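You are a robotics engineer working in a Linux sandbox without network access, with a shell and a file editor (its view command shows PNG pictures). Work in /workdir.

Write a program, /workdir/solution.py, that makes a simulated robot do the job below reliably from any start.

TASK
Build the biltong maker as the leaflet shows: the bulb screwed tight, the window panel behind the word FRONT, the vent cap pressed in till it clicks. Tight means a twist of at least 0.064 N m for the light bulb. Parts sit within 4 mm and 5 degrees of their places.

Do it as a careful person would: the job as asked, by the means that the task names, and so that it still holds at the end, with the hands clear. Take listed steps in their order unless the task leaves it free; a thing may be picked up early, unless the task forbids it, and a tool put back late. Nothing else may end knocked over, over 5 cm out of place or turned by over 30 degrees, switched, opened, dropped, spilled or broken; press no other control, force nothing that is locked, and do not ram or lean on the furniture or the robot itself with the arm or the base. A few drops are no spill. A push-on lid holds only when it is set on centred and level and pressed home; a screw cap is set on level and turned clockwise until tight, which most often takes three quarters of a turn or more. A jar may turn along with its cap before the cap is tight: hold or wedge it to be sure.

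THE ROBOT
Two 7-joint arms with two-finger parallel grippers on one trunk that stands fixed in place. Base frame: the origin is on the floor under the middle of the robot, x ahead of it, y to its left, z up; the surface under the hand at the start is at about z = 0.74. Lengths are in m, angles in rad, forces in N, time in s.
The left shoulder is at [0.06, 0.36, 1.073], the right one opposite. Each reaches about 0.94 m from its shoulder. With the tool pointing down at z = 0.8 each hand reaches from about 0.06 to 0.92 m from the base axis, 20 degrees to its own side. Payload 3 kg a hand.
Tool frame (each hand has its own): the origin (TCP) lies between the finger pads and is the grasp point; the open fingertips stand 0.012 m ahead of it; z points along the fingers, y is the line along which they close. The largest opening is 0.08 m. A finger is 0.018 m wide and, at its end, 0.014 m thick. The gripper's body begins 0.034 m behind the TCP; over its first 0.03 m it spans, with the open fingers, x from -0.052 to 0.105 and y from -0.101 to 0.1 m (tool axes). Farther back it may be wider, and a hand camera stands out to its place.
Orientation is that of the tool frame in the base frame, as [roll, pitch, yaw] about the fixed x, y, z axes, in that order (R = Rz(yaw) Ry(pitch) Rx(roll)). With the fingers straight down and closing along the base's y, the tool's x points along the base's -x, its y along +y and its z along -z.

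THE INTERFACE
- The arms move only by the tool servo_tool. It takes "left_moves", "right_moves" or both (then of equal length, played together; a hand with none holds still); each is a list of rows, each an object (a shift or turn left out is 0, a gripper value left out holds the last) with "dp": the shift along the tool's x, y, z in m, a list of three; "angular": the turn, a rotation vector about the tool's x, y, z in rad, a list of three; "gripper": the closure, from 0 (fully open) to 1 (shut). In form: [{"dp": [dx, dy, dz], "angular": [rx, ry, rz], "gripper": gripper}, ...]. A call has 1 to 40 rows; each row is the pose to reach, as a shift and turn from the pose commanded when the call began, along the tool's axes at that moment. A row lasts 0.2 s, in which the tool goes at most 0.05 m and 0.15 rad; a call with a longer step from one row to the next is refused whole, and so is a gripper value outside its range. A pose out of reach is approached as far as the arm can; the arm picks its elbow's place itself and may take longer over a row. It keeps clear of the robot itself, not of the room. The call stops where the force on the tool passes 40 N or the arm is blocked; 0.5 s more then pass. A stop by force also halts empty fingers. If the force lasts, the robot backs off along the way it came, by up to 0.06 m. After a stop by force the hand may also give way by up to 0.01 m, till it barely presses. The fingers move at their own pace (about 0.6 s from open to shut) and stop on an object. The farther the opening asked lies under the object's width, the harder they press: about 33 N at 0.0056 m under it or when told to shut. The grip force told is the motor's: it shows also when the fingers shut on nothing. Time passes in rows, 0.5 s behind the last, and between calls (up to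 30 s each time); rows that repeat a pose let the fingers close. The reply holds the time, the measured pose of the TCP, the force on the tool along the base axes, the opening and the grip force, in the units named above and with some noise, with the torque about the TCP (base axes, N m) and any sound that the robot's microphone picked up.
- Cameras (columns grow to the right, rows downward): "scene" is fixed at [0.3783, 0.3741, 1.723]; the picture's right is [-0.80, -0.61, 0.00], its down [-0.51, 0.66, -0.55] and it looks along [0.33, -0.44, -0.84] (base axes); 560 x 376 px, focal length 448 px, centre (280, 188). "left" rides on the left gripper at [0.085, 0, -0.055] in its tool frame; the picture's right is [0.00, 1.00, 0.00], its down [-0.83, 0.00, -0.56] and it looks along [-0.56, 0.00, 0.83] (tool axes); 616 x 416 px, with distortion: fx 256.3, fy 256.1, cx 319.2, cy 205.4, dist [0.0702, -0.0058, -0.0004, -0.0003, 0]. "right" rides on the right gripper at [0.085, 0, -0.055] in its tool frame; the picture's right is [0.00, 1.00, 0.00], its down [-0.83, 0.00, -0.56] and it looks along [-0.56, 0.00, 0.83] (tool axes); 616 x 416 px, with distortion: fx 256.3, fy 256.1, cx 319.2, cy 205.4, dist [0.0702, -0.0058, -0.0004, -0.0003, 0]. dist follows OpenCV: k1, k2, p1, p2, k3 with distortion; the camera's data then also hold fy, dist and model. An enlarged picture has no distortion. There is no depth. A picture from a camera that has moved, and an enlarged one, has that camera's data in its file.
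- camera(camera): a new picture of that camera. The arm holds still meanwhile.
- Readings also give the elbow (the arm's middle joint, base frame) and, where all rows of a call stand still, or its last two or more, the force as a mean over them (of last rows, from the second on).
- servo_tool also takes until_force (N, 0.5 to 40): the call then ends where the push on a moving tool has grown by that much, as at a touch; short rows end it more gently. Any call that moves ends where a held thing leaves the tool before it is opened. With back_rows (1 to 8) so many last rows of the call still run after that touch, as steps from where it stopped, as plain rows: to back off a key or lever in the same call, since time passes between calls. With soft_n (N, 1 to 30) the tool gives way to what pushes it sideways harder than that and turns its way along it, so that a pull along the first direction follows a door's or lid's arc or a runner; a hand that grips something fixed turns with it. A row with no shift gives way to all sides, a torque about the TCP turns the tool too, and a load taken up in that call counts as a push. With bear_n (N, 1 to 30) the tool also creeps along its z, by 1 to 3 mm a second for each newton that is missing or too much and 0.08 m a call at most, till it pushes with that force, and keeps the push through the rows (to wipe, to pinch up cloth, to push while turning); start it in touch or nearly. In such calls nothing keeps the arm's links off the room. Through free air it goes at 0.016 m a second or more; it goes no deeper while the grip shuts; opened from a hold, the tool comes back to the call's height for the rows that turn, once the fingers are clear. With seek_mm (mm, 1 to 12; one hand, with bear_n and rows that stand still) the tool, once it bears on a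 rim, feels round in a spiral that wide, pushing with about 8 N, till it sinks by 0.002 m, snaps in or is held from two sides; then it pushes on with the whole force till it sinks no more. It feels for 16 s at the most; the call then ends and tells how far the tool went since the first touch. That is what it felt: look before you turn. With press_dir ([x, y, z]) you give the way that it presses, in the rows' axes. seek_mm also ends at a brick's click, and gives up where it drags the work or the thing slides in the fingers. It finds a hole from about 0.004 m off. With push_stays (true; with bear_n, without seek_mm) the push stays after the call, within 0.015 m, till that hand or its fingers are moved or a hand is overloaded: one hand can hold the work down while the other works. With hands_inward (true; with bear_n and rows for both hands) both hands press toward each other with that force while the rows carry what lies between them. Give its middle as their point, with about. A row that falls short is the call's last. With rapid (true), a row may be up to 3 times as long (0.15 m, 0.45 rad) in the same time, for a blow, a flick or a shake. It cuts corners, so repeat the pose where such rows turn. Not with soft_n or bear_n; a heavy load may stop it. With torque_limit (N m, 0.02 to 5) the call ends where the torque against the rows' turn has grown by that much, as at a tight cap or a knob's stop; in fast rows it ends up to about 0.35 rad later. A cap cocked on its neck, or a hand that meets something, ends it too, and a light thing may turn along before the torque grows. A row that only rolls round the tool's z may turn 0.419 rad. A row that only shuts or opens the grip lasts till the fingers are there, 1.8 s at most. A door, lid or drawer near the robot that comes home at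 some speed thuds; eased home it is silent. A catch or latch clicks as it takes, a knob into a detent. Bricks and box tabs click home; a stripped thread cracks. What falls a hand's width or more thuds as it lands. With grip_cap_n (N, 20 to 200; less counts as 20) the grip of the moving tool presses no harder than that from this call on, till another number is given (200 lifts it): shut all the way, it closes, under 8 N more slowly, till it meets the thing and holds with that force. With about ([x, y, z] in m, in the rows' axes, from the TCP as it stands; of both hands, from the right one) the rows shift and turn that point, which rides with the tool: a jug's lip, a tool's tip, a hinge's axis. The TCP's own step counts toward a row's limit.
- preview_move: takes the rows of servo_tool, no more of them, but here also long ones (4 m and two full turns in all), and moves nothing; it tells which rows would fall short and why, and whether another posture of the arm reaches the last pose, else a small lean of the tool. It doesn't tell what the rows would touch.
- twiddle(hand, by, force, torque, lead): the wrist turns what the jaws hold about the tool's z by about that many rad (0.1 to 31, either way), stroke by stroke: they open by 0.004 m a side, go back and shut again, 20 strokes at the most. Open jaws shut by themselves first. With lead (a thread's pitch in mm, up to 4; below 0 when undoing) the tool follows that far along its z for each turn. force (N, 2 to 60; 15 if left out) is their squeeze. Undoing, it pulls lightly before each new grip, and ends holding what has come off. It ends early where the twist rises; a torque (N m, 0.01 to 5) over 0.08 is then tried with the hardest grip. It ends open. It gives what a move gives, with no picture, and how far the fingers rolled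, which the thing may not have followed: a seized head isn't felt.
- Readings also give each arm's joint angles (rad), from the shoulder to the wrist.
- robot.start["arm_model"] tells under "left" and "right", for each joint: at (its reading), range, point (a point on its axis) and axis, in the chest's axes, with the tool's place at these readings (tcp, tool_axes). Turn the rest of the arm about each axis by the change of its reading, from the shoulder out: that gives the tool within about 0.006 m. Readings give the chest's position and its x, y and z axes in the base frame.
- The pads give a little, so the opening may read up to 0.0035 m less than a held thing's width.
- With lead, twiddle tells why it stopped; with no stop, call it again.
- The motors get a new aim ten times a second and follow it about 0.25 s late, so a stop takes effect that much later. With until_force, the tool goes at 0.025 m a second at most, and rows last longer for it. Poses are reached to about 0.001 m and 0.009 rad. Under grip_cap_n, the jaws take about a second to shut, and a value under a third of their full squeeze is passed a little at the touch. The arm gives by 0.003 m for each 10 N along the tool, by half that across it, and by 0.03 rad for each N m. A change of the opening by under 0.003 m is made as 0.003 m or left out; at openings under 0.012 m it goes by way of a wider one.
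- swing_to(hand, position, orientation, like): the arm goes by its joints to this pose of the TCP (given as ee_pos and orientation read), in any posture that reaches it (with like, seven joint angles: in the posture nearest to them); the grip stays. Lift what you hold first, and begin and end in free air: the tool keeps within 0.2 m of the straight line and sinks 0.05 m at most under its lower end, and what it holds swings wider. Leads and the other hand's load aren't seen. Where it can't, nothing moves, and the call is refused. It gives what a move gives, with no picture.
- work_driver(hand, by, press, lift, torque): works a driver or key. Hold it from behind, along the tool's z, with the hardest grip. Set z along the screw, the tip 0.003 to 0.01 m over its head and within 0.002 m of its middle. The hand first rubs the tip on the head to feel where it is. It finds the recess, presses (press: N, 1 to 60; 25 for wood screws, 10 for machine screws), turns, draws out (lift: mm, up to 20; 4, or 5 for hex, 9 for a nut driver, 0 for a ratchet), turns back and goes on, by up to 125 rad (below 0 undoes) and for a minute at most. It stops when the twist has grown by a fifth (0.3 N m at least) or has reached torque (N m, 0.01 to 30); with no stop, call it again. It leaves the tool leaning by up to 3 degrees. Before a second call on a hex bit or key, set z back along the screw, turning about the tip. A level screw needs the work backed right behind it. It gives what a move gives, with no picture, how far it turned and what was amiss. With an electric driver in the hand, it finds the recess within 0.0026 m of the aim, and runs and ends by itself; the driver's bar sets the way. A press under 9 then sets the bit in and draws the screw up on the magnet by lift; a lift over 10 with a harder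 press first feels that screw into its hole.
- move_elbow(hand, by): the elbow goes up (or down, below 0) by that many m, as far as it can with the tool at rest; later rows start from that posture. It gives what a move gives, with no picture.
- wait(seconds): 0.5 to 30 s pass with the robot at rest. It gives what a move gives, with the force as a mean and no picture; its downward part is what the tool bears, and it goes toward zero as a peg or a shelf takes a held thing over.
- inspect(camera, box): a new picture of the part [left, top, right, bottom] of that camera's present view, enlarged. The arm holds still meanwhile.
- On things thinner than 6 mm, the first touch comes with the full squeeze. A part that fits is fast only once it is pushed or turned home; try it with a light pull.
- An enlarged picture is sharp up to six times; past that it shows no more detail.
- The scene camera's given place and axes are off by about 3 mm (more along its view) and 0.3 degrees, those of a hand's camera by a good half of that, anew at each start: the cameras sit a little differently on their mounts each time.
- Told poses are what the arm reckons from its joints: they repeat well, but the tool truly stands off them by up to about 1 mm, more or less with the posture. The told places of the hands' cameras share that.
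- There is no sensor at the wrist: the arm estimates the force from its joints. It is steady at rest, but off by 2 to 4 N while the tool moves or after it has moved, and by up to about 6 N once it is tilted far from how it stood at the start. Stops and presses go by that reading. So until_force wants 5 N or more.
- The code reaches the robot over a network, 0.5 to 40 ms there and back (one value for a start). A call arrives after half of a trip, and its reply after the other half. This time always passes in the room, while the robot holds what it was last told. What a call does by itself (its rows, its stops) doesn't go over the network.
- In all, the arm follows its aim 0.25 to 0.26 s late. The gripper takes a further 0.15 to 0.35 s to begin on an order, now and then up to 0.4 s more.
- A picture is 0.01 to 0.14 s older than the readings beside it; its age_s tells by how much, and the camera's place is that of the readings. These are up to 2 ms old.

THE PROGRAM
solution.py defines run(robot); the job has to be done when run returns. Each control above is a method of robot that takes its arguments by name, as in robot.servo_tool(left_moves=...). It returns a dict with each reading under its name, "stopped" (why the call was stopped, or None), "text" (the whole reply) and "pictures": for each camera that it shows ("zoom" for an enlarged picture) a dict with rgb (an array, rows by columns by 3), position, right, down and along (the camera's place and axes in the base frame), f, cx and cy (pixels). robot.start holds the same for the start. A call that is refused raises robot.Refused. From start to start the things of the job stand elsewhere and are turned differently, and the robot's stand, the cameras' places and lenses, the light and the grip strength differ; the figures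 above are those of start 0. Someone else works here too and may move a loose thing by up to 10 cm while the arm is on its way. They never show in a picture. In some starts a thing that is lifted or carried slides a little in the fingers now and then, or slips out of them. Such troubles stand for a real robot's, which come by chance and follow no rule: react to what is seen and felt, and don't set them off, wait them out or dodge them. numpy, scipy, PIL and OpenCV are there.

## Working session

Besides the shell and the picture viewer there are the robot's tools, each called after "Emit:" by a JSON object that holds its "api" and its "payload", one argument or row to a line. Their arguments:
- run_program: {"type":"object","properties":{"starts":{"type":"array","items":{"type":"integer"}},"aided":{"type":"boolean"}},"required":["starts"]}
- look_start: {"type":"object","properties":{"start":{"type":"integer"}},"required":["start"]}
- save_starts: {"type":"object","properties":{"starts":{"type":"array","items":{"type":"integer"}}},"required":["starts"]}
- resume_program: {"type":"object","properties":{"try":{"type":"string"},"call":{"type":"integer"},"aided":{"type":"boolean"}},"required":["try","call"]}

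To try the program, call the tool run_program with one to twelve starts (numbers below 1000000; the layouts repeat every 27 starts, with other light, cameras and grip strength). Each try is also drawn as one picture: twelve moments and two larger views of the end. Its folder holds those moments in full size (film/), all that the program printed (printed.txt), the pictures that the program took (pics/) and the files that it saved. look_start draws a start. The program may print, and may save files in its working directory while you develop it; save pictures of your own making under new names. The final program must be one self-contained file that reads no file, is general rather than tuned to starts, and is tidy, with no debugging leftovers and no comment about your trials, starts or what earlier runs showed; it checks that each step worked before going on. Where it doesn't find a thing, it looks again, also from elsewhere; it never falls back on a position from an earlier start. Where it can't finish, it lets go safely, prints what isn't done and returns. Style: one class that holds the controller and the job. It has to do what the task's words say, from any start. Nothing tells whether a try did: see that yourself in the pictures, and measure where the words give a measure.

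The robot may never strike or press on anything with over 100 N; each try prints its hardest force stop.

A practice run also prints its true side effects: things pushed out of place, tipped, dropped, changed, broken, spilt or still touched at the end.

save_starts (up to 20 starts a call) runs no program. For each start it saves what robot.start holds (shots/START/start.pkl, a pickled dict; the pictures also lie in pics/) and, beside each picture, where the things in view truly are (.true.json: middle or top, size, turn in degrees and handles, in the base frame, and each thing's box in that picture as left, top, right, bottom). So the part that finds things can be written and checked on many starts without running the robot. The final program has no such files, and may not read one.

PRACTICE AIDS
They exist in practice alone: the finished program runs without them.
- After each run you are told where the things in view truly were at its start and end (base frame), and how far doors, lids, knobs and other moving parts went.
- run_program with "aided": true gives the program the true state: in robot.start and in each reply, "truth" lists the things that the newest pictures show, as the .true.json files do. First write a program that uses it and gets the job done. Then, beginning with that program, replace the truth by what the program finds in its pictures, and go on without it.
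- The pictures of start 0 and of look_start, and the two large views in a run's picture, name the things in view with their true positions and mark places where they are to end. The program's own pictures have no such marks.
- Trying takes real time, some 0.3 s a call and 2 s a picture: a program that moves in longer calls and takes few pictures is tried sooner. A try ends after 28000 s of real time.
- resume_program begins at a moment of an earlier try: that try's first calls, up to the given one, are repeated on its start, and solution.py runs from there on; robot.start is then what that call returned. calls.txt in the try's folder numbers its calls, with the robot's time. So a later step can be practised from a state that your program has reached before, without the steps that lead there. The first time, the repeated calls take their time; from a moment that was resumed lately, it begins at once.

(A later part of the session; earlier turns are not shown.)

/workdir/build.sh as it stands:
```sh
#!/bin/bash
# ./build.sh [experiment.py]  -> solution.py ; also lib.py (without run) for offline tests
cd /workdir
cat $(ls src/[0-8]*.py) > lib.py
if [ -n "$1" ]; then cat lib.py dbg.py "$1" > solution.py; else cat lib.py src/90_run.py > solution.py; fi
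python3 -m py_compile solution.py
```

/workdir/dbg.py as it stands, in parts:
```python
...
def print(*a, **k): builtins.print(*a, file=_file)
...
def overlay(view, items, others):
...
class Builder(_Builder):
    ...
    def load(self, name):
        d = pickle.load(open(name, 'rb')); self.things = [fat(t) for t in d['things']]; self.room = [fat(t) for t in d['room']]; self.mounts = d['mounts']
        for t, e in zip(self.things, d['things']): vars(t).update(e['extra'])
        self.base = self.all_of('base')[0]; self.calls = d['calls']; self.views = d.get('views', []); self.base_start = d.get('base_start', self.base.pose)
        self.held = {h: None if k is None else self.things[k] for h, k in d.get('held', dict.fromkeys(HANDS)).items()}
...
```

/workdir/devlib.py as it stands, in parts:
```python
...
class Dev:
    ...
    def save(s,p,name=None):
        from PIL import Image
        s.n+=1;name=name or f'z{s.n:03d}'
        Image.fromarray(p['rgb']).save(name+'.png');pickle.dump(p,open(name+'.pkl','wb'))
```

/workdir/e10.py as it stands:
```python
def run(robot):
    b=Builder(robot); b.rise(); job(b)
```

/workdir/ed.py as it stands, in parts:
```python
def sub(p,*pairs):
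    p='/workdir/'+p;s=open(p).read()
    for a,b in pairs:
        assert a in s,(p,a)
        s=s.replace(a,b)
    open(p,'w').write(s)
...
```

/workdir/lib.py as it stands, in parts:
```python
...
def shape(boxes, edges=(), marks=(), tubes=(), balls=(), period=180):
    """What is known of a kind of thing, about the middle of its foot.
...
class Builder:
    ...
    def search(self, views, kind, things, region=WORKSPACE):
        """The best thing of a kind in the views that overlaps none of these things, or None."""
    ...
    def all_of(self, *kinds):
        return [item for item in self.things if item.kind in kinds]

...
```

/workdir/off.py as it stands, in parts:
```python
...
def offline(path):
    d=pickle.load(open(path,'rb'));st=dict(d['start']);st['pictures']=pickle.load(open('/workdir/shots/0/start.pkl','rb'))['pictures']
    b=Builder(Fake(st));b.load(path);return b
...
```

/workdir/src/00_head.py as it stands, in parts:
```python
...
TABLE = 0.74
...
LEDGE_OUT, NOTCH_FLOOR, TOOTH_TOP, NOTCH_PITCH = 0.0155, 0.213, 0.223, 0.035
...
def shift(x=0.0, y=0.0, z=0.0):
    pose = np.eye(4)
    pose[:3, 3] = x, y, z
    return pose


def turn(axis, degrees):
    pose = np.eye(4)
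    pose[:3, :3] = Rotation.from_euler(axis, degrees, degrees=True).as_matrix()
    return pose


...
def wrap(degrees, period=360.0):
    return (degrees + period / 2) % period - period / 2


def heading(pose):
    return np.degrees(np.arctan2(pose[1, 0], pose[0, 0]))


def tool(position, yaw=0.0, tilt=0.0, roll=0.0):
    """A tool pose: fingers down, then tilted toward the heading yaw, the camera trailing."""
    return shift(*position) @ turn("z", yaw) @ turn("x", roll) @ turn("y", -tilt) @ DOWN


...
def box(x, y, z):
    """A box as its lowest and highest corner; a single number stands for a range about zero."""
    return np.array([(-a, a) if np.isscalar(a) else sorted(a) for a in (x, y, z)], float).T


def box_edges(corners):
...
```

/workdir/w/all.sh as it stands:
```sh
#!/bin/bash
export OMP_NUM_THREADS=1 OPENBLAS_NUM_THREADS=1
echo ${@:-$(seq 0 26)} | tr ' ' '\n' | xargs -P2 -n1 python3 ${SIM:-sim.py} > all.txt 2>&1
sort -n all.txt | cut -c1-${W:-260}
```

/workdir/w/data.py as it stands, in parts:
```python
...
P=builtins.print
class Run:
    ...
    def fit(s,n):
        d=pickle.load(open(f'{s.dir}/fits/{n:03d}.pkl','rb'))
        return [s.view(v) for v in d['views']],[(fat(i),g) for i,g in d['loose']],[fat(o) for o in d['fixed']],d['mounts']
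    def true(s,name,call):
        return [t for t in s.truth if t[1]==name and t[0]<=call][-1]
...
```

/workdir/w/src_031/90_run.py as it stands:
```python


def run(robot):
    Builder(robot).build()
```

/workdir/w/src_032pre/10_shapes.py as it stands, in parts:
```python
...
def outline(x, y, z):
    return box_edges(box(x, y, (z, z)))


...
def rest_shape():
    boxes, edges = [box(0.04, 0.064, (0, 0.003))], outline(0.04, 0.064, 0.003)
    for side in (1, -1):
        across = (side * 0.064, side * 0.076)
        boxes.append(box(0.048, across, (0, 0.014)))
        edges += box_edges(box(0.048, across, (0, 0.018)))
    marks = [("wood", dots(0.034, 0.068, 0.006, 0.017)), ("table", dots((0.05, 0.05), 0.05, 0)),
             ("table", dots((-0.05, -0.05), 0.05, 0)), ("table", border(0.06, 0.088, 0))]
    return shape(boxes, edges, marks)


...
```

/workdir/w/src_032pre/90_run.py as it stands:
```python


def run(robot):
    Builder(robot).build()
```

View /workdir/w/a.png

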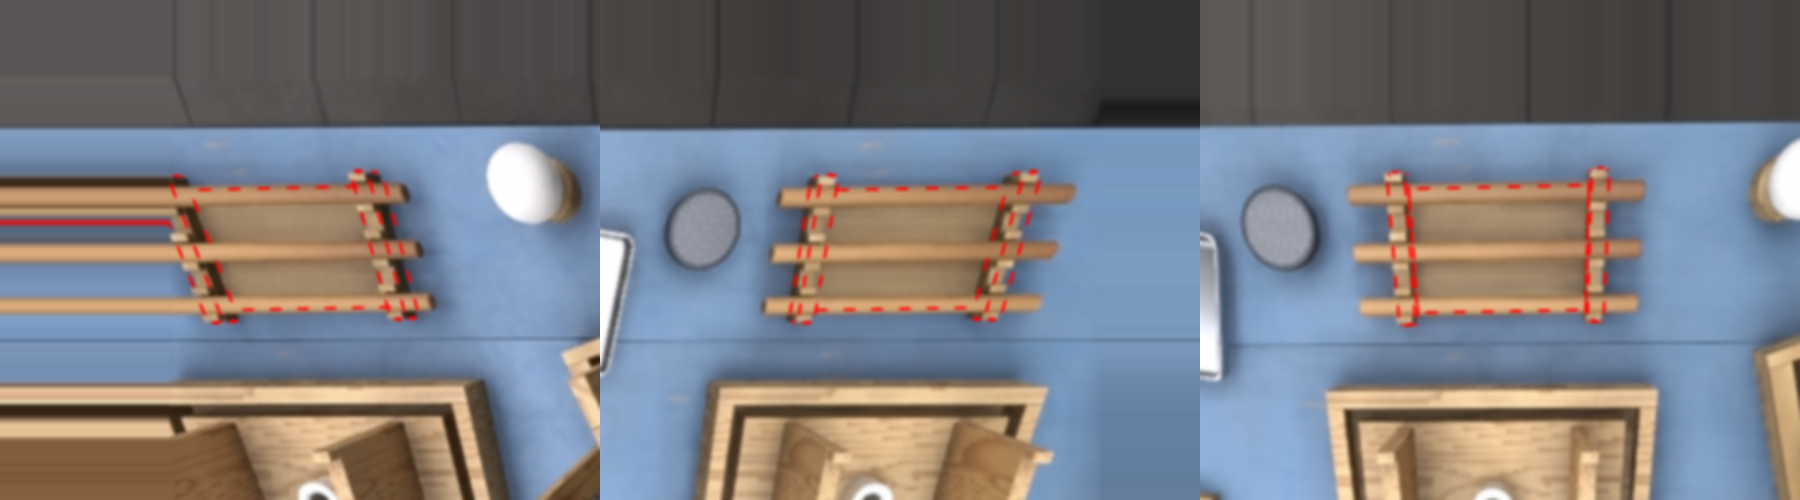

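```bash
cd /workdir && python3 - <<'EOF'
from ed import *
sub('src/10_shapes.py',("boxes, edges = [box(0.04, 0.064, (0, 0.003))], outline(0.04, 0.064, 0.003)","boxes, edges = [box(0.04, 0.064, (0, 0.003))], []"))
EOF
./build.sh e10.py; cd w;  OMP_NUM_THREADS=1 python3 a6.py rest 57 61 54 55 56 58 59 60
```

```text
57 rest:  e2 s0.95 l0.95 q0.43 x[1.0, 1.0, 0.98, 0.82]  e16 s0.94 l0.54 q0.23  e7 s0.94 l0.85 q0.43
61 rest:  e0 s0.86 l0.74 q0.34 x[1.0, 0.55, 0.82, 0.56]  e40 s0.84 l0.40 q0.12  e53 s0.83 l0.75 q0.08
54 rest:  e2 s0.95 l0.95 q0.42 x[1.0, 0.99, 1.0, 0.82]  e2 s0.93 l0.95 q0.42  e25 s0.92 l0.56 q0.17
55 rest:  e2 s0.95 l0.95 q0.41 x[1.0, 0.99, 0.99, 0.83]  e21 s0.92 l0.86 q0.14  e25 s0.92 l0.70 q0.17
56 rest:  e1 s0.91 l0.91 q0.44 x[1.0, 0.86, 0.99, 0.76]  e24 s0.90 l0.55 q0.16  e1 s0.88 l0.91 q0.44
58 rest:  e1 s0.97 l0.97 q0.39 x[1.0, 1.0, 1.0, 0.9]  e1 s0.94 l0.97 q0.38  e15 s0.94 l0.80 q0.21
59 rest:  e0 s0.95 l0.90 q0.39 x[1.0, 0.99, 0.99, 0.64]  e0 s0.89 l0.90 q0.39  e23 s0.89 l0.55 q0.15
60 rest:  e9 s0.94 l0.52 q0.47  e26 s0.90 l0.50 q0.15  e28 s0.90 l0.57 q0.18
```

```bash
cd /workdir/w && grep -h -A12 '"rod rest"' ../shots/0/pics/*scene.true.json | tr -d ' \n' | cut -c1-300; echo; grep "fit[0-9]* rod" ../runs/031_start60/log.txt | head -8; cat > a7.py <<'EOF'
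from data import *
r=Run('031_start60');b=offline(r.dir+'/s0.pkl');it=b.all_of('rest')[0]
t=r.true('rod rest',20);P(t);it.pose=shift(t[2][0],t[2][1],TABLE)@turn('z',wrap(t[3]-heading(it.pose),90)+heading(it.pose))
ns=[int(m[1]) for l in r.log for m in [re.search(r'fit(\d+) rod',l)] if m]
ims=[]
for n in ns:
    V,L,F,M=r.fit(n)
    if len(V)==1:
        v=V[0];v.camera=v.tool@M[v.hand]@v.lens;ims.append(overlay(v,[it],[]))
ims=ims[-2:];h=min(i.shape[0] for i in ims)
Image.fromarray(np.hstack([i[:h] for i in ims])).save('a.png')
EOF
python3 a7.py
```

```text
{"time_s":0.0,"things":[{"name":"backpanel","centre":[0.799,0.269,0.866],"size":[0.223,0.009,0.235],"yaw":-7.0,"tilt":2,"foot_top_z":[0.748,0.983],"box":[87,220,188,335]},{"name":"windowpanel","centre":[0.787,0.166,0.866],"size":[0.223,0.009,0.235],"yaw":-7.0,"tilt":2,"foot_top_z":[0.748,0.983],"box

  [30] fit3 rod [0.6322 0.0431 0.7603] ypr [-1.14  0.   -0.  ] q 0.48 moved [ 1.6 -3.5  0.1]mm [-0.    0.    0.42]deg
  [45] fit4 rod [0.668  0.0425 0.7604] ypr [-1.1 -0.  -0. ] q 0.62 moved [ 3.4 -3.2  0.1]mm [-0. -0.  0.]deg
  [232] fit27 rod [0.5804 0.4401 0.746 ] ypr [-0.12  0.    0.  ] q 0.61 moved [ 0.4  0.1 -0. ]mm [ 0.    0.   -0.12]deg
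  [244] fit28 rod [0.8104 0.0322 1.0219] ypr [ 0.82 -9.88  0.09] q 0.59 moved [-0.1  0.8  0.1]mm [0.09 0.01 0.01]deg
  [250] fit29 rod [0.8101 0.0296 0.9721] ypr [  0.97 -10.11   0.01] q 0.71 moved [ 0.2 -0.2 -0. ]mm [0.03 0.   0.01]deg
  [254] fit30 rod [ 0.5802 -0.1803  0.746 ] ypr [ 0.35  0.   -0.  ] q 0.68 moved [ 0.2 -0.3  0. ]mm [-0.    0.    0.35]deg
  [265] fit31 rod [0.7405 0.0299 1.0226] ypr [ 0.99 -0.16 -0.09] q 0.66 moved [ 0.2 -0.2  0.6]mm [-0.09 -0.01  0.12]deg
  [271] fit32 rod [0.7398 0.0292 0.9721] ypr [1.24 0.32 0.08] q 0.76 moved [-0.7  0.3  0.6]mm [0.17 0.01 0.02]deg
(10, 'rod rest', array([0.631, 0.044, 0.75 ]), -91.0, 0.0)
```

View /workdir/w/a.png

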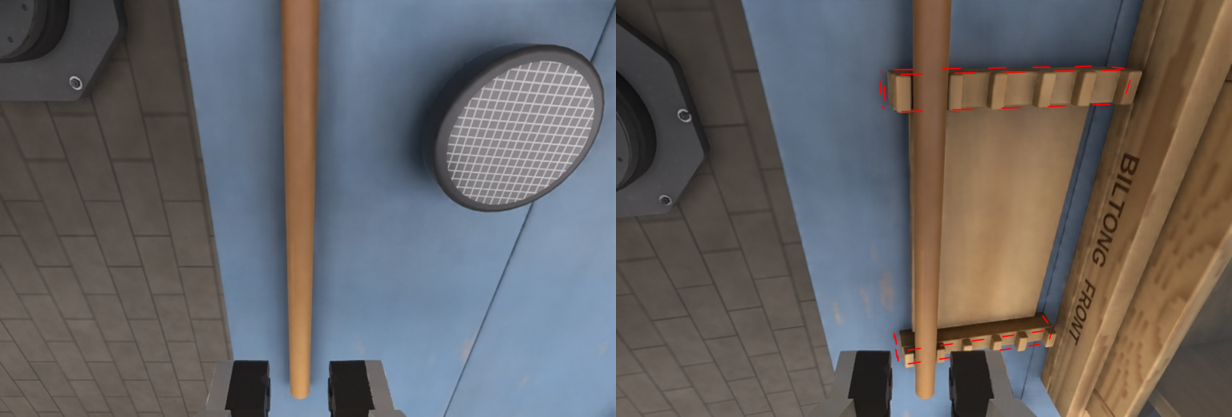

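```bash
cd /workdir && python3 -c "
import json
for t in json.load(open('shots/0/pics/000_scene.true.json'))['things']: print(t['name'],t['size'],t['foot_top_z'])"
```

```text
back panel [0.223, 0.009, 0.235] [0.748, 0.983]
window panel [0.223, 0.009, 0.235] [0.748, 0.983]
gauze panel [0.124, 0.02, 0.235] [0.748, 0.983]
gauze panel [0.124, 0.02, 0.235] [0.748, 0.983]
drip pan [0.2, 0.1, 0.018] [0.74, 0.758]
hanging rod [0.203, 0.012, 0.012] [0.753, 0.767]
hanging rod [0.203, 0.012, 0.012] [0.753, 0.767]
hanging rod [0.203, 0.012, 0.012] [0.753, 0.767]
vented lid [0.25, 0.17, 0.036] [0.74, 0.776]
light bulb [0.045, 0.045, 0.072] [0.744, 0.816]
vent cap [0.052, 0.052, 0.024] [0.74, 0.764]
grooved base [0.25, 0.17, 0.128] [0.74, 0.868]
rod rest [0.152, 0.096, 0.02] [0.74, 0.76]
```

```bash
cd /workdir && python3 - <<'EOF'
from ed import *
sub('src/10_shapes.py',("""        boxes.append(box(0.048, across, (0, 0.014)))
        edges += box_edges(box(0.048, across, (0, 0.018)))
""","""        rail = box(0.048, across, (0, 0.014))
        teeth = [box((x - 0.0025, x + 0.0025), across, (0.014, 0.02))
                 for x in map(sum, product((-NOTCH_PITCH, 0, NOTCH_PITCH), (-0.0105, 0.0105)))]
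        boxes += [rail, *teeth]
        edges += box_edges(rail) + [e for tooth in teeth for e in box_edges(tooth) if e[0, 2] > 0.019]
"""))
EOF
./build.sh e10.py; cd w;  OMP_NUM_THREADS=1 python3 a6.py rest 57 61 54 55 56 58 59 60; python3 a7.py
```

```text
57 rest:  e1 s0.95 l0.95 q0.39 x[1.0, 1.0, 0.98, 0.82]  e17 s0.94 l0.50 q0.16  e2 s0.94 l0.95 q0.38
61 rest:  e0 s0.86 l0.75 q0.39 x[1.0, 0.59, 0.82, 0.56]  e37 s0.84 l0.76 q0.10  e57 s0.83 l0.80 q0.09
54 rest:  e2 s0.95 l0.95 q0.39 x[1.0, 0.99, 1.0, 0.82]  e5 s0.93 l0.94 q0.30  e16 s0.92 l0.84 q0.14
55 rest:  e2 s0.95 l0.95 q0.41 x[1.0, 0.99, 0.98, 0.84]  e14 s0.92 l0.87 q0.17  e36 s0.92 l0.46 q0.15
56 rest:  e0 s0.91 l0.91 q0.40 x[1.0, 0.87, 0.99, 0.76]  e24 s0.90 l0.53 q0.15  e1 s0.88 l0.91 q0.37
58 rest:  e1 s0.97 l0.97 q0.41 x[1.0, 1.0, 1.0, 0.89]  e1 s0.94 l0.97 q0.41  e16 s0.94 l0.82 q0.15
59 rest:  e0 s0.95 l0.90 q0.43 x[1.0, 0.99, 0.99, 0.64]  e4 s0.89 l0.94 q0.33  e19 s0.89 l0.84 q0.12
60 rest:  e0 s0.94 l0.84 q0.41 x[1.0, 0.71, 0.86, 0.74]  e27 s0.90 l0.51 q0.18  e27 s0.90 l0.56 q0.16
(10, 'rod rest', array([0.631, 0.044, 0.75 ]), -91.0, 0.0)
```

```bash
cd /workdir/w && time ./all.sh
```

```text
 0 [ 0.695 -0.12 ] ok calls 324 swings 13 t 652 cpu 41 {} []
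 1 [0.745 0.03 ] ok calls 295 swings 16 t 599 cpu 36 {} []
 2 [ 0.695 -0.12 ] ok calls 330 swings 14 t 665 cpu 59 {} []
 3 [ 0.695 -0.12 ] ok calls 309 swings 15 t 624 cpu 36 {} []
 4 [ 0.719 -0.07 ] ok calls 320 swings 13 t 655 cpu 39 {} []
 5 [ 0.695 -0.12 ] ok calls 307 swings 17 t 620 cpu 50 {} []
 6 [0.769 0.03 ] ok calls 343 swings 24 t 693 cpu 41 {} []
 7 [ 0.775 -0.07 ] ok calls 341 swings 15 t 684 cpu 38 {} []
 8 [ 0.695 -0.02 ] ok calls 291 swings 11 t 585 cpu 32 {} []
 9 [ 0.781 -0.07 ] ok calls 350 swings 17 t 691 cpu 37 {} []
10 [ 0.767 -0.12 ] ok calls 351 swings 19 t 683 cpu 37 {} []
11 [0.765 0.03 ] ok calls 327 swings 21 t 666 cpu 36 {} []
12 [ 0.745 -0.02 ] ok calls 320 swings 14 t 665 cpu 32 {} []
13 [ 0.745 -0.07 ] ok calls 324 swings 10 t 658 cpu 33 {} []
14 [ 0.719 -0.02 ] ok calls 308 swings 19 t 605 cpu 31 {} []
15 [ 0.767 -0.12 ] ok calls 371 swings 16 t 754 cpu 37 {} []
16 [ 0.745 -0.02 ] ok calls 313 swings 10 t 647 cpu 33 {} []
17 [0.695 0.03 ] ok calls 301 swings 9 t 616 cpu 38 {} []
18 [ 0.745 -0.07 ] ok calls 319 swings 5 t 660 cpu 33 {} []
19 [ 0.695 -0.02 ] ok calls 294 swings 14 t 596 cpu 31 {} []
20 [ 0.695 -0.02 ] ok calls 312 swings 18 t 627 cpu 44 {} []
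21 [ 0.745 -0.02 ] ok calls 311 swings 21 t 649 cpu 31 {} []
22 [0.695 0.03 ] ok calls 314 swings 17 t 645 cpu 40 {} []
23 [ 0.745 -0.02 ] ok calls 313 swings 13 t 639 cpu 31 {} []
24 [ 0.695 -0.12 ] ok calls 310 swings 18 t 624 cpu 29 {} []
25 [ 0.745 -0.02 ] ok calls 303 swings 8 t 635 cpu 31 {} []
26 [ 0.745 -0.12 ] ok calls 341 swings 26 t 682 cpu 33 {} []
real	8m36.815s
user	16m7.826s
sys	0m30.931s
```

```bash
cd /workdir && ./build.sh e10.py && cp -r src w/src_032
```

```text
(no output)
```

Emit:
{"api": "run_program", "payload": {
  "starts": [62,63,64,65,66,67,68,69,70,71,72,73],
  "aided": true
}}

```text
start 62: the program ran to its end; ended at 340 s after 133 calls; force stops 0; side effects: none; picture: runs/032_start62/film.png
truly, at the start (base frame, m): back panel middle [0.744, 0.334, 0.866], turned 18.0 degrees; window panel middle [0.776, 0.235, 0.866], turned 18.0 degrees; gauze panel middle [0.758, 0.29, 0.865], turned 18.0 degrees; gauze panel middle [0.79, 0.191, 0.865], turned 18.0 degrees; drip pan middle [0.57, -0.315, 0.749], turned -94.0 degrees; hanging rod middle [0.509, -0.02, 0.76], turned -91.0 degrees; hanging rod middle [0.464, -0.001, 0.746], turned 87.0 degrees; hanging rod middle [0.579, -0.021, 0.76], turned -91.0 degrees; vented lid middle [0.752, -0.305, 0.758], turned -98.0 degrees; light bulb middle [0.522, 0.159, 0.78], turned -88.0 degrees; vent cap middle [0.49, -0.17, 0.752], turned -87.0 degrees; rod rest middle [0.544, -0.021, 0.75], turned -91.0 degrees; grooved base middle [0.695, -0.02, 0.804], turned -90.0 degrees; bulb stand middle [0.522, 0.159, 0.752], turned -88.0 degrees; panel holder middle [0.769, 0.256, 0.758], turned -72.0 degrees
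truly, at the end (base frame, m): back panel middle [0.744, 0.334, 0.866], turned 18.0 degrees; window panel middle [0.776, 0.235, 0.866], turned 18.0 degrees; gauze panel middle [0.758, 0.29, 0.865], turned 18.0 degrees; gauze panel middle [0.79, 0.191, 0.865], turned 18.0 degrees; drip pan middle [0.521, -0.336, 0.749], turned -94.0 degrees; hanging rod middle [0.509, -0.02, 0.76], turned -91.0 degrees; hanging rod middle [0.464, -0.001, 0.746], turned 87.0 degrees; hanging rod middle [0.519, 0.3, 0.746], turned -90.0 degrees; vented lid middle [0.752, -0.305, 0.758], turned -98.0 degrees; light bulb middle [0.694, -0.019, 0.815], turned -87.0 degrees; vent cap middle [0.49, -0.17, 0.752], turned -87.0 degrees
TROUBLE [82] the pan or its seat is not where it should be
TROUBLE [93] the pan or its seat is not where it should be
TROUBLE [104] the pan or its seat is not where it should be
TROUBLE [115] the pan or its seat is not where it should be
TROUBLE [126] the pan or its seat is not where it should be
FAILED pan
not seated: ['lid', 'gauze', 'window', 'gauze', 'back', 'pan', 'rod', 'rod', 'rod', 'cap'] calls 133 t 340

start 63: the program ran to its end; ended at 1024 s after 454 calls; force stops 0; side effects: none; picture: runs/032_start63/film.png
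truly, at the start (base frame, m): back panel middle [0.783, 0.327, 0.866], turned 9.0 degrees; window panel middle [0.799, 0.225, 0.866], turned 9.0 degrees; gauze panel middle [0.79, 0.282, 0.865], turned 9.0 degrees; gauze panel middle [0.806, 0.179, 0.865], turned 9.0 degrees; drip pan middle [0.666, -0.399, 0.749], turned 102.0 degrees; hanging rod middle [0.562, -0.064, 0.746], turned -98.0 degrees; hanging rod middle [0.64, -0.052, 0.76], turned -93.0 degrees; hanging rod middle [0.675, -0.053, 0.76], turned -93.0 degrees; vented lid middle [0.853, -0.443, 0.758], turned -91.0 degrees; light bulb middle [0.602, 0.136, 0.78], turned -84.0 degrees; vent cap middle [0.654, -0.2, 0.752], turned -98.0 degrees; bulb stand middle [0.602, 0.136, 0.752], turned -84.0 degrees
truly, at the end (base frame, m): back panel middle [0.851, -0.073, 0.869], turned 89.0 degrees; window panel middle [0.715, -0.072, 0.869], turned -91.0 degrees; gauze panel middle [0.784, 0.028, 0.869], turned 179.0 degrees; gauze panel middle [0.782, -0.174, 0.869], turned -1.0 degrees; drip pan middle [0.782, -0.071, 0.867], turned 89.0 degrees; hanging rod middle [0.783, -0.073, 0.971], turned -91.0 degrees; hanging rod middle [0.748, -0.073, 0.971], turned -91.0 degrees; hanging rod middle [0.818, -0.073, 0.971], turned -91.0 degrees; vented lid middle [0.783, -0.072, 0.995], turned -91.0 degrees; light bulb middle [0.783, -0.073, 0.815], turned -82.0 degrees; vent cap middle [0.783, -0.072, 1.015], turned -98.0 degrees
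TROUBLE [302] the rod slipped out of the fingers
TROUBLE [392] the lid has not settled in its seat
not seated: [] calls 454 t 1024

start 64: the program ran to its end; ended at 249 s after 113 calls; force stops 0; side effects: none; picture: runs/032_start64/film.png
truly, at the start (base frame, m): back panel middle [0.763, 0.292, 0.866], turned -6.0 degrees; window panel middle [0.752, 0.188, 0.866], turned -6.0 degrees; gauze panel middle [0.758, 0.246, 0.865], turned -6.0 degrees; gauze panel middle [0.747, 0.142, 0.865], turned -6.0 degrees; drip pan middle [0.665, -0.429, 0.749], turned -93.0 degrees; hanging rod middle [0.573, -0.264, 0.746], turned 89.0 degrees; hanging rod middle [0.631, -0.12, 0.76], turned -90.0 degrees; hanging rod middle [0.666, -0.12, 0.76], turned -90.0 degrees; vented lid middle [0.85, -0.408, 0.758], turned -87.0 degrees; light bulb middle [0.585, 0.036, 0.78], turned -101.0 degrees; vent cap middle [0.663, -0.278, 0.752], turned -86.0 degrees; bulb stand middle [0.585, 0.036, 0.752], turned -101.0 degrees; panel holder middle [0.754, 0.211, 0.758], turned -96.0 degrees; rod rest middle [0.63, -0.12, 0.75], turned -90.0 degrees
truly, at the end (base frame, m): back panel middle [0.763, 0.292, 0.866], turned -6.0 degrees; window panel middle [0.752, 0.188, 0.866], turned -6.0 degrees; gauze panel middle [0.758, 0.246, 0.865], turned -6.0 degrees; gauze panel middle [0.747, 0.142, 0.865], turned -6.0 degrees; drip pan middle [0.665, -0.429, 0.749], turned -93.0 degrees; hanging rod middle [0.573, -0.264, 0.746], turned 89.0 degrees; hanging rod middle [0.682, -0.62, 0.746], turned -180.0 degrees; hanging rod middle [0.667, -0.12, 0.76], turned -90.0 degrees; vented lid middle [0.85, -0.408, 0.758], turned -87.0 degrees; light bulb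 middle [0.585, 0.036, 0.78], turned -101.0 degrees; vent cap middle [0.663, -0.278, 0.752], turned -86.0 degrees
TROUBLE [29] no rest is to be seen
TROUBLE [67] there is no way to get a rod from beside the base
TROUBLE [78] there is no way to get a rod from beside the base
TROUBLE [89] there is no way to get a rod from beside the base
TROUBLE [100] there is no way to get a rod from beside the base
TROUBLE [111] there is no way to get a rod from beside the base
FAILED room2
not seated: ['lid', 'gauze', 'window', 'gauze', 'back', 'pan', 'rod', 'rod', 'rod', 'cap', 'bulb'] calls 113 t 249

start 65: the program ran to its end; ended at 844 s after 363 calls; force stops 0; side effects: none; picture: runs/032_start65/film.png
truly, at the start (base frame, m): back panel middle [0.787, 0.444, 0.866], turned 18.0 degrees; window panel middle [0.819, 0.346, 0.866], turned 18.0 degrees; gauze panel middle [0.801, 0.4, 0.865], turned 18.0 degrees; gauze panel middle [0.833, 0.302, 0.865], turned 18.0 degrees; drip pan middle [0.635, -0.286, 0.749], turned 85.0 degrees; hanging rod middle [0.587, 0.03, 0.76], turned -78.0 degrees; hanging rod middle [0.621, 0.037, 0.76], turned -78.0 degrees; hanging rod middle [0.655, 0.044, 0.76], turned -78.0 degrees; vented lid middle [0.868, -0.25, 0.758], turned -99.0 degrees; light bulb middle [0.594, 0.25, 0.78], turned -66.0 degrees; vent cap middle [0.624, -0.13, 0.752], turned -119.0 degrees; rod rest middle [0.621, 0.037, 0.75], turned -78.0 degrees
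truly, at the end (base frame, m): back panel middle [0.844, 0.035, 0.869], turned -89.0 degrees; window panel middle [0.709, 0.031, 0.87], turned -89.0 degrees; gauze panel middle [0.776, 0.135, 0.869], turned -179.0 degrees; gauze panel middle [0.779, -0.069, 0.869], turned 1.0 degrees; drip pan middle [0.777, 0.034, 0.867], turned 91.0 degrees; hanging rod middle [0.778, 0.033, 0.971], turned -89.0 degrees; hanging rod middle [0.742, 0.032, 0.971], turned 91.0 degrees; hanging rod middle [0.813, 0.034, 0.971], turned -89.0 degrees; vented lid middle [0.776, 0.033, 0.995], turned -89.0 degrees; light bulb middle [0.777, 0.033, 0.815], turned -64.0 degrees; vent cap middle [0.776, 0.033, 1.015], turned -119.0 degrees
not seated: [] calls 363 t 844

start 66: the program ran to its end; ended at 956 s after 408 calls; force stops 0; side effects: none; picture: runs/032_start66/film.png
truly, at the start (base frame, m): back panel middle [0.767, 0.386, 0.866], turned 23.0 degrees; window panel middle [0.808, 0.291, 0.866], turned 23.0 degrees; gauze panel middle [0.785, 0.344, 0.865], turned 23.0 degrees; gauze panel middle [0.826, 0.248, 0.865], turned 23.0 degrees; drip pan middle [0.595, -0.326, 0.749], turned -92.0 degrees; hanging rod middle [0.51, -0.065, 0.746], turned 95.0 degrees; hanging rod middle [0.581, -0.02, 0.76], turned -90.0 degrees; hanging rod middle [0.616, -0.02, 0.76], turned -90.0 degrees; vented lid middle [0.767, -0.325, 0.758], turned -98.0 degrees; light bulb middle [0.548, 0.18, 0.78], turned -113.0 degrees; vent cap middle [0.576, -0.167, 0.752], turned -78.0 degrees; bulb stand middle [0.548, 0.18, 0.752], turned -113.0 degrees; panel holder middle [0.799, 0.311, 0.758], turned -67.0 degrees; grooved base middle [0.745, -0.02, 0.804], turned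 -90.0 degrees; rod rest middle [0.58, -0.02, 0.75], turned -90.0 degrees
truly, at the end (base frame, m): back panel middle [0.812, -0.019, 0.869], turned -90.0 degrees; window panel middle [0.677, -0.02, 0.869], turned -90.0 degrees; gauze panel middle [0.745, 0.082, 0.869], turned -180.0 degrees; gauze panel middle [0.746, -0.122, 0.869], turned 0.0 degrees; drip pan middle [0.745, -0.019, 0.867], turned -89.0 degrees; hanging rod middle [0.711, -0.021, 0.971], turned -90.0 degrees; hanging rod middle [0.781, -0.021, 0.971], turned -90.0 degrees; vented lid middle [0.745, -0.02, 0.995], turned -90.0 degrees; light bulb middle [0.745, -0.02, 0.815], turned -113.0 degrees; vent cap middle [0.745, -0.02, 1.015], turned -78.0 degrees
TROUBLE [261] the rod has not settled in its seat
not seated: [] calls 408 t 956

start 67: the program ran to its end; ended at 860 s after 366 calls; force stops 0; side effects: none; picture: runs/032_start67/film.png
truly, at the start (base frame, m): back panel middle [0.831, 0.287, 0.866], turned -12.0 degrees; window panel middle [0.81, 0.185, 0.866], turned -12.0 degrees; gauze panel middle [0.822, 0.242, 0.865], turned -12.0 degrees; gauze panel middle [0.801, 0.14, 0.865], turned -12.0 degrees; drip pan middle [0.58, -0.377, 0.749], turned -95.0 degrees; hanging rod middle [0.549, -0.052, 0.76], turned -99.0 degrees; hanging rod middle [0.584, -0.057, 0.76], turned -99.0 degrees; hanging rod middle [0.619, -0.062, 0.76], turned -99.0 degrees; vented lid middle [0.801, -0.385, 0.758], turned -117.0 degrees; light bulb middle [0.551, 0.147, 0.78], turned -99.0 degrees; vent cap middle [0.585, -0.223, 0.752], turned -106.0 degrees; bulb stand middle [0.551, 0.147, 0.752], turned -99.0 degrees; rod rest middle [0.583, -0.057, 0.75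], turned -99.0 degrees; grooved base middle [0.745, -0.07, 0.804], turned -90.0 degrees; panel holder middle [0.815, 0.207, 0.758], turned -102.0 degrees
truly, at the end (base frame, m): back panel middle [0.812, -0.07, 0.869], turned -90.0 degrees; window panel middle [0.677, -0.07, 0.869], turned -90.0 degrees; gauze panel middle [0.745, 0.032, 0.869], turned 180.0 degrees; gauze panel middle [0.744, -0.172, 0.869], turned 0.0 degrees; drip pan middle [0.744, -0.07, 0.867], turned -90.0 degrees; hanging rod middle [0.745, -0.07, 0.971], turned -90.0 degrees; hanging rod middle [0.71, -0.071, 0.971], turned -90.0 degrees; hanging rod middle [0.779, -0.07, 0.971], turned -90.0 degrees; vented lid middle [0.745, -0.07, 0.995], turned -90.0 degrees; light bulb middle [0.744, -0.07, 0.815], turned -97.0 degrees; vent cap middle [0.745, -0.07, 1.015], turned -105.0 degrees
not seated: [] calls 366 t 860

start 68: the program ran to its end; ended at 244 s after 143 calls; force stops 0; side effects: none; picture: runs/032_start68/film.png
truly, at the start (base frame, m): back panel middle [0.801, 0.381, 0.866], turned -23.0 degrees; window panel middle [0.761, 0.285, 0.866], turned -23.0 degrees; gauze panel middle [0.783, 0.339, 0.865], turned -23.0 degrees; gauze panel middle [0.743, 0.243, 0.865], turned -23.0 degrees; drip pan middle [0.563, -0.334, 0.749], turned -86.0 degrees; hanging rod middle [0.496, -0.02, 0.76], turned -90.0 degrees; hanging rod middle [0.531, -0.02, 0.76], turned -90.0 degrees; hanging rod middle [0.586, 0.012, 0.746], turned -89.0 degrees; vented lid middle [0.731, -0.352, 0.758], turned 90.0 degrees; light bulb middle [0.534, 0.179, 0.78], turned -64.0 degrees; vent cap middle [0.525, -0.176, 0.752], turned -103.0 degrees; bulb stand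 middle [0.534, 0.179, 0.752], turned -64.0 degrees; panel holder middle [0.77, 0.306, 0.758], turned -113.0 degrees; rod rest middle [0.53, -0.02, 0.75], turned -90.0 degrees; grooved base middle [0.695, -0.02, 0.804], turned -90.0 degrees
truly, at the end (base frame, m): back panel middle [0.801, 0.381, 0.866], turned -23.0 degrees; window panel middle [0.761, 0.285, 0.866], turned -23.0 degrees; gauze panel middle [0.783, 0.339, 0.865], turned -23.0 degrees; gauze panel middle [0.743, 0.243, 0.865], turned -23.0 degrees; drip pan middle [0.563, -0.334, 0.749], turned -86.0 degrees; hanging rod middle [0.496, -0.02, 0.76], turned -90.0 degrees; hanging rod middle [0.531, -0.02, 0.76], turned -90.0 degrees; hanging rod middle [0.586, 0.012, 0.746], turned -89.0 degrees; vented lid middle [0.731, -0.352, 0.758], turned 90.0 degrees; light bulb middle [0.534, 0.179, 0.78], turned -64.0 degrees; vent cap middle [0.525, -0.176, 0.752], turned -103.0 degrees
TROUBLE [29] no rest is to be seen
TROUBLE [56] no rest is to be seen
TROUBLE [83] no rest is to be seen
TROUBLE [114] no rod is to be seen
TROUBLE [141] no rest is to be seen
FAILED survey
not seated: ['lid', 'gauze', 'window', 'gauze', 'back', 'pan'] calls 143 t 244

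start 69: the program ran to its end; ended at 602 s after 248 calls; force stops 0; side effects: bd back is still touched; picture: runs/032_start69/film.png
truly, at the start (base frame, m): back panel middle [0.785, 0.249, 0.866], turned 25.0 degrees; window panel middle [0.829, 0.155, 0.866], turned 25.0 degrees; gauze panel middle [0.805, 0.208, 0.865], turned 25.0 degrees; gauze panel middle [0.849, 0.114, 0.865], turned 25.0 degrees; drip pan middle [0.643, -0.44, 0.749], turned -84.0 degrees; hanging rod middle [0.594, -0.116, 0.76], turned -89.0 degrees; hanging rod middle [0.629, -0.116, 0.76], turned -89.0 degrees; hanging rod middle [0.664, -0.115, 0.76], turned -89.0 degrees; vented lid middle [0.814, -0.42, 0.758], turned -90.0 degrees; light bulb middle [0.617, 0.059, 0.78], turned -85.0 degrees; vent cap middle [0.62, -0.273, 0.752], turned 180.0 degrees; bulb stand middle [0.617, 0.059, 0.752], turned -85.0 degrees; panel holder middle [0.82, 0.176, 0.758], turned -65.0 degrees; rod rest middle [0.628, -0.116, 0.75], turned -89.0 degrees; grooved base middle [0.795, -0.12, 0.804], turned -90.0 degrees
truly, at the end (base frame, m): back panel middle [0.428, -0.45, 1.102], turned 178.0 degrees; window panel middle [0.83, 0.155, 0.866], turned 25.0 degrees; gauze panel middle [0.805, 0.207, 0.865], turned 25.0 degrees; gauze panel middle [0.849, 0.114, 0.865], turned 25.0 degrees; drip pan middle [0.769, -0.121, 0.867], turned -91.0 degrees; hanging rod middle [0.681, -0.601, 0.746], turned 180.0 degrees; hanging rod middle [0.682, -0.66, 0.746], turned -180.0 degrees; hanging rod middle [0.58, 0.238, 0.746], turned -90.0 degrees; vented lid middle [0.814, -0.42, 0.758], turned -90.0 degrees; light bulb middle [0.77, -0.123, 0.815], turned -85.0 degrees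; vent cap middle [0.62, -0.273, 0.752], turned 180.0 degrees
TROUBLE [211] the back doesn't go into its seat
TROUBLE [221] the back or its seat is not where it should be
TROUBLE [224] the right hand fell short of its goal
TROUBLE [233] the back or its seat is not where it should be
TROUBLE [237] the right hand fell short of its goal
FAILED back
TROUBLE [240] the right elbow finds no clear way
TROUBLE [242] row 1 steps farther than a row can; nothing moved
not seated: ['lid', 'gauze', 'window', 'gauze', 'back', 'rod', 'rod', 'rod', 'cap'] calls 248 t 602

start 70: the program ran to its end; ended at 200 s after 87 calls; force stops 0; side effects: none; picture: runs/032_start70/film.png
truly, at the start (base frame, m): back panel middle [0.773, 0.39, 0.866], turned -16.0 degrees; window panel middle [0.744, 0.29, 0.866], turned -16.0 degrees; gauze panel middle [0.76, 0.346, 0.865], turned -16.0 degrees; gauze panel middle [0.731, 0.246, 0.865], turned -16.0 degrees; drip pan middle [0.593, -0.365, 0.749], turned -79.0 degrees; hanging rod middle [0.535, -0.015, 0.76], turned -91.0 degrees; hanging rod middle [0.57, -0.015, 0.76], turned -91.0 degrees; hanging rod middle [0.605, -0.016, 0.76], turned -91.0 degrees; vented lid middle [0.798, -0.3, 0.758], turned -102.0 degrees; light bulb middle [0.541, 0.139, 0.78], turned -99.0 degrees; vent cap middle [0.599, -0.161, 0.752], turned -88.0 degrees; rod rest middle [0.57, -0.015, 0.75], turned -91.0 degrees; grooved base middle [0.745, -0.02, 0.804], turned -90.0 degrees; panel holder middle [0.75, 0.312, 0.758], turned -106.0 degrees; bulb stand middle [0.541, 0.139, 0.752], turned -99.0 degrees
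truly, at the end (base frame, m): back panel middle [0.773, 0.39, 0.866], turned -16.0 degrees; window panel middle [0.744, 0.29, 0.866], turned -16.0 degrees; gauze panel middle [0.76, 0.346, 0.865], turned -16.0 degrees; gauze panel middle [0.731, 0.246, 0.865], turned -16.0 degrees; drip pan middle [0.593, -0.365, 0.749], turned -79.0 degrees; hanging rod middle [0.536, -0.015, 0.76], turned -91.0 degrees; hanging rod middle [0.54, 0.279, 0.746], turned -90.0 degrees; hanging rod middle [0.606, -0.016, 0.76], turned -91.0 degrees; vented lid middle [0.798, -0.3, 0.758], turned -102.0 degrees; light bulb middle [0.541, 0.139, 0.78], turned -99.0 degrees; vent cap middle [0.599, -0.161, 0.752], turned -88.0 degrees
TROUBLE [40] there is no way to get a rod from beside the base
TROUBLE [52] there is no way to get a rod from beside the base
TROUBLE [63] there is no way to get a rod from beside the base
TROUBLE [74] there is no way to get a rod from beside the base
TROUBLE [85] there is no way to get a rod from beside the base
FAILED room2
not seated: ['lid', 'gauze', 'window', 'gauze', 'back', 'pan', 'rod', 'rod', 'rod', 'cap', 'bulb'] calls 87 t 200

start 71: the program ran to its end; ended at 448 s after 216 calls; force stops 0; side effects: none; picture: runs/032_start71/film.png
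truly, at the start (base frame, m): back panel middle [0.728, 0.393, 0.866], turned -17.0 degrees; window panel middle [0.699, 0.293, 0.866], turned -17.0 degrees; gauze panel middle [0.715, 0.348, 0.865], turned -17.0 degrees; gauze panel middle [0.685, 0.249, 0.865], turned -17.0 degrees; drip pan middle [0.544, -0.308, 0.749], turned 90.0 degrees; hanging rod middle [0.493, 0.028, 0.76], turned -80.0 degrees; hanging rod middle [0.527, 0.034, 0.76], turned -80.0 degrees; hanging rod middle [0.562, 0.04, 0.76], turned -80.0 degrees; vented lid middle [0.728, -0.299, 0.758], turned -99.0 degrees; light bulb middle [0.503, 0.203, 0.78], turned -82.0 degrees; vent cap middle [0.553, -0.136, 0.752], turned -67.0 degrees; rod rest middle [0.526, 0.034, 0.75], turned -80.0 degrees
truly, at the end (base frame, m): back panel middle [0.728, 0.393, 0.866], turned -17.0 degrees; window panel middle [0.699, 0.293, 0.866], turned -17.0 degrees; gauze panel middle [0.715, 0.348, 0.865], turned -17.0 degrees; gauze panel middle [0.685, 0.249, 0.865], turned -17.0 degrees; drip pan middle [0.544, -0.308, 0.749], turned 90.0 degrees; hanging rod middle [0.493, 0.028, 0.76], turned -80.0 degrees; hanging rod middle [0.5, 0.356, 0.746], turned -90.0 degrees; hanging rod middle [0.58, -0.48, 0.746], turned -180.0 degrees; vented lid middle [0.728, -0.299, 0.758], turned -99.0 degrees; light bulb middle [0.691, 0.059, 0.805], turned -52.0 degrees; vent cap middle [0.553, -0.136, 0.752], turned -67.0 degrees
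TROUBLE [111] the bulb doesn't go into its seat
TROUBLE [169] the bulb has not settled in its seat
TROUBLE [184] the bulb is nowhere to be seen
TROUBLE [199] the bulb is nowhere to be seen
TROUBLE [214] the bulb is nowhere to be seen
FAILED bulb
not seated: ['lid', 'gauze', 'window', 'gauze', 'back', 'pan', 'rod', 'rod', 'rod', 'cap', 'bulb'] calls 216 t 448

start 72: the program ran to its end; ended at 769 s after 315 calls; force stops 0; side effects: none; picture: runs/032_start72/film.png
truly, at the start (base frame, m): back panel middle [0.684, 0.344, 0.866], turned 11.0 degrees; window panel middle [0.703, 0.242, 0.866], turned 11.0 degrees; gauze panel middle [0.692, 0.299, 0.865], turned 11.0 degrees; gauze panel middle [0.712, 0.196, 0.865], turned 11.0 degrees; drip pan middle [0.589, -0.408, 0.749], turned -84.0 degrees; hanging rod middle [0.54, -0.059, 0.76], turned -87.0 degrees; hanging rod middle [0.575, -0.057, 0.76], turned -87.0 degrees; hanging rod middle [0.61, -0.055, 0.76], turned -87.0 degrees; vented lid middle [0.801, -0.367, 0.758], turned -114.0 degrees; light bulb middle [0.536, 0.097, 0.78], turned -83.0 degrees; vent cap middle [0.583, -0.235, 0.752], turned -57.0 degrees; bulb stand middle [0.536, 0.097, 0.752], turned -83.0 degrees; panel holder middle [0.699, 0.264, 0.758], turned -79.0 degrees; rod rest middle [0.575, -0.057, 0.75], turned -87.0 degrees; grooved base middle [0.745, -0.07, 0.804], turned -90.0 degrees
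truly, at the end (base frame, m): back panel middle [0.814, -0.072, 0.87], turned -91.0 degrees; window panel middle [0.671, -0.068, 0.87], turned -91.0 degrees; gauze panel middle [0.778, 0.032, 1.037], turned 180.0 degrees; gauze panel middle [0.741, -0.168, 0.869], turned -1.0 degrees; drip pan middle [0.742, -0.068, 0.867], turned -90.0 degrees; hanging rod middle [0.54, -0.059, 0.76], turned -87.0 degrees; hanging rod middle [0.641, -0.559, 0.746], turned -180.0 degrees; hanging rod middle [0.641, -0.62, 0.746], turned -180.0 degrees; vented lid middle [0.801, -0.367, 0.758], turned -114.0 degrees; light bulb middle [0.742, -0.07, 0.815], turned -83.0 degrees; vent cap middle [0.583, -0.235, 0.752], turned -57.0 degrees
TROUBLE [240] the gauze has not settled in its seat
TROUBLE [269] the gauze or its seat is not where it should be
TROUBLE [281] the gauze or its seat is not where it should be
TROUBLE [295] the gauze or its seat is not where it should be
TROUBLE [307] the gauze or its seat is not where it should be
FAILED g1
not seated: ['lid', 'gauze', 'rod', 'rod', 'rod', 'cap'] calls 315 t 769

start 73: the program ran to its end; ended at 780 s after 340 calls; force stops 0; side effects: none; picture: runs/032_start73/film.png
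truly, at the start (base frame, m): back panel middle [0.662, 0.39, 0.866], turned -10.0 degrees; window panel middle [0.644, 0.288, 0.866], turned -10.0 degrees; gauze panel middle [0.654, 0.344, 0.865], turned -10.0 degrees; gauze panel middle [0.636, 0.242, 0.865], turned -10.0 degrees; drip pan middle [0.521, -0.327, 0.749], turned -95.0 degrees; hanging rod middle [0.483, -0.015, 0.76], turned -92.0 degrees; hanging rod middle [0.518, -0.016, 0.76], turned -92.0 degrees; hanging rod middle [0.553, -0.017, 0.76], turned -92.0 degrees; vented lid middle [0.742, -0.353, 0.758], turned -91.0 degrees; light bulb middle [0.534, 0.145, 0.78], turned -76.0 degrees; vent cap middle [0.499, -0.173, 0.752], turned -80.0 degrees; bulb stand middle [0.534, 0.145, 0.752], turned -76.0 degrees; panel holder middle [0.648, 0.31, 0.758], turned -100.0 degrees; grooved base middle [0.695, -0.02, 0.804], turned -90.0 degrees; rod rest middle [0.517, -0.016, 0.75], turned -92.0 degrees
truly, at the end (base frame, m): back panel middle [0.762, -0.02, 0.869], turned -90.0 degrees; window panel middle [0.627, -0.021, 0.869], turned -90.0 degrees; gauze panel middle [0.694, 0.082, 0.869], turned -180.0 degrees; gauze panel middle [0.694, -0.123, 0.87], turned 0.0 degrees; drip pan middle [0.694, -0.02, 0.867], turned -90.0 degrees; hanging rod middle [0.729, -0.022, 0.971], turned -90.0 degrees; vented lid middle [0.695, -0.021, 0.995], turned -90.0 degrees; light bulb middle [0.694, -0.02, 0.815], turned -75.0 degrees; vent cap middle [0.695, -0.021, 1.015], turned -80.0 degrees
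TROUBLE [303] the cap is not where it was seen
not seated: [] calls 340 t 780
```

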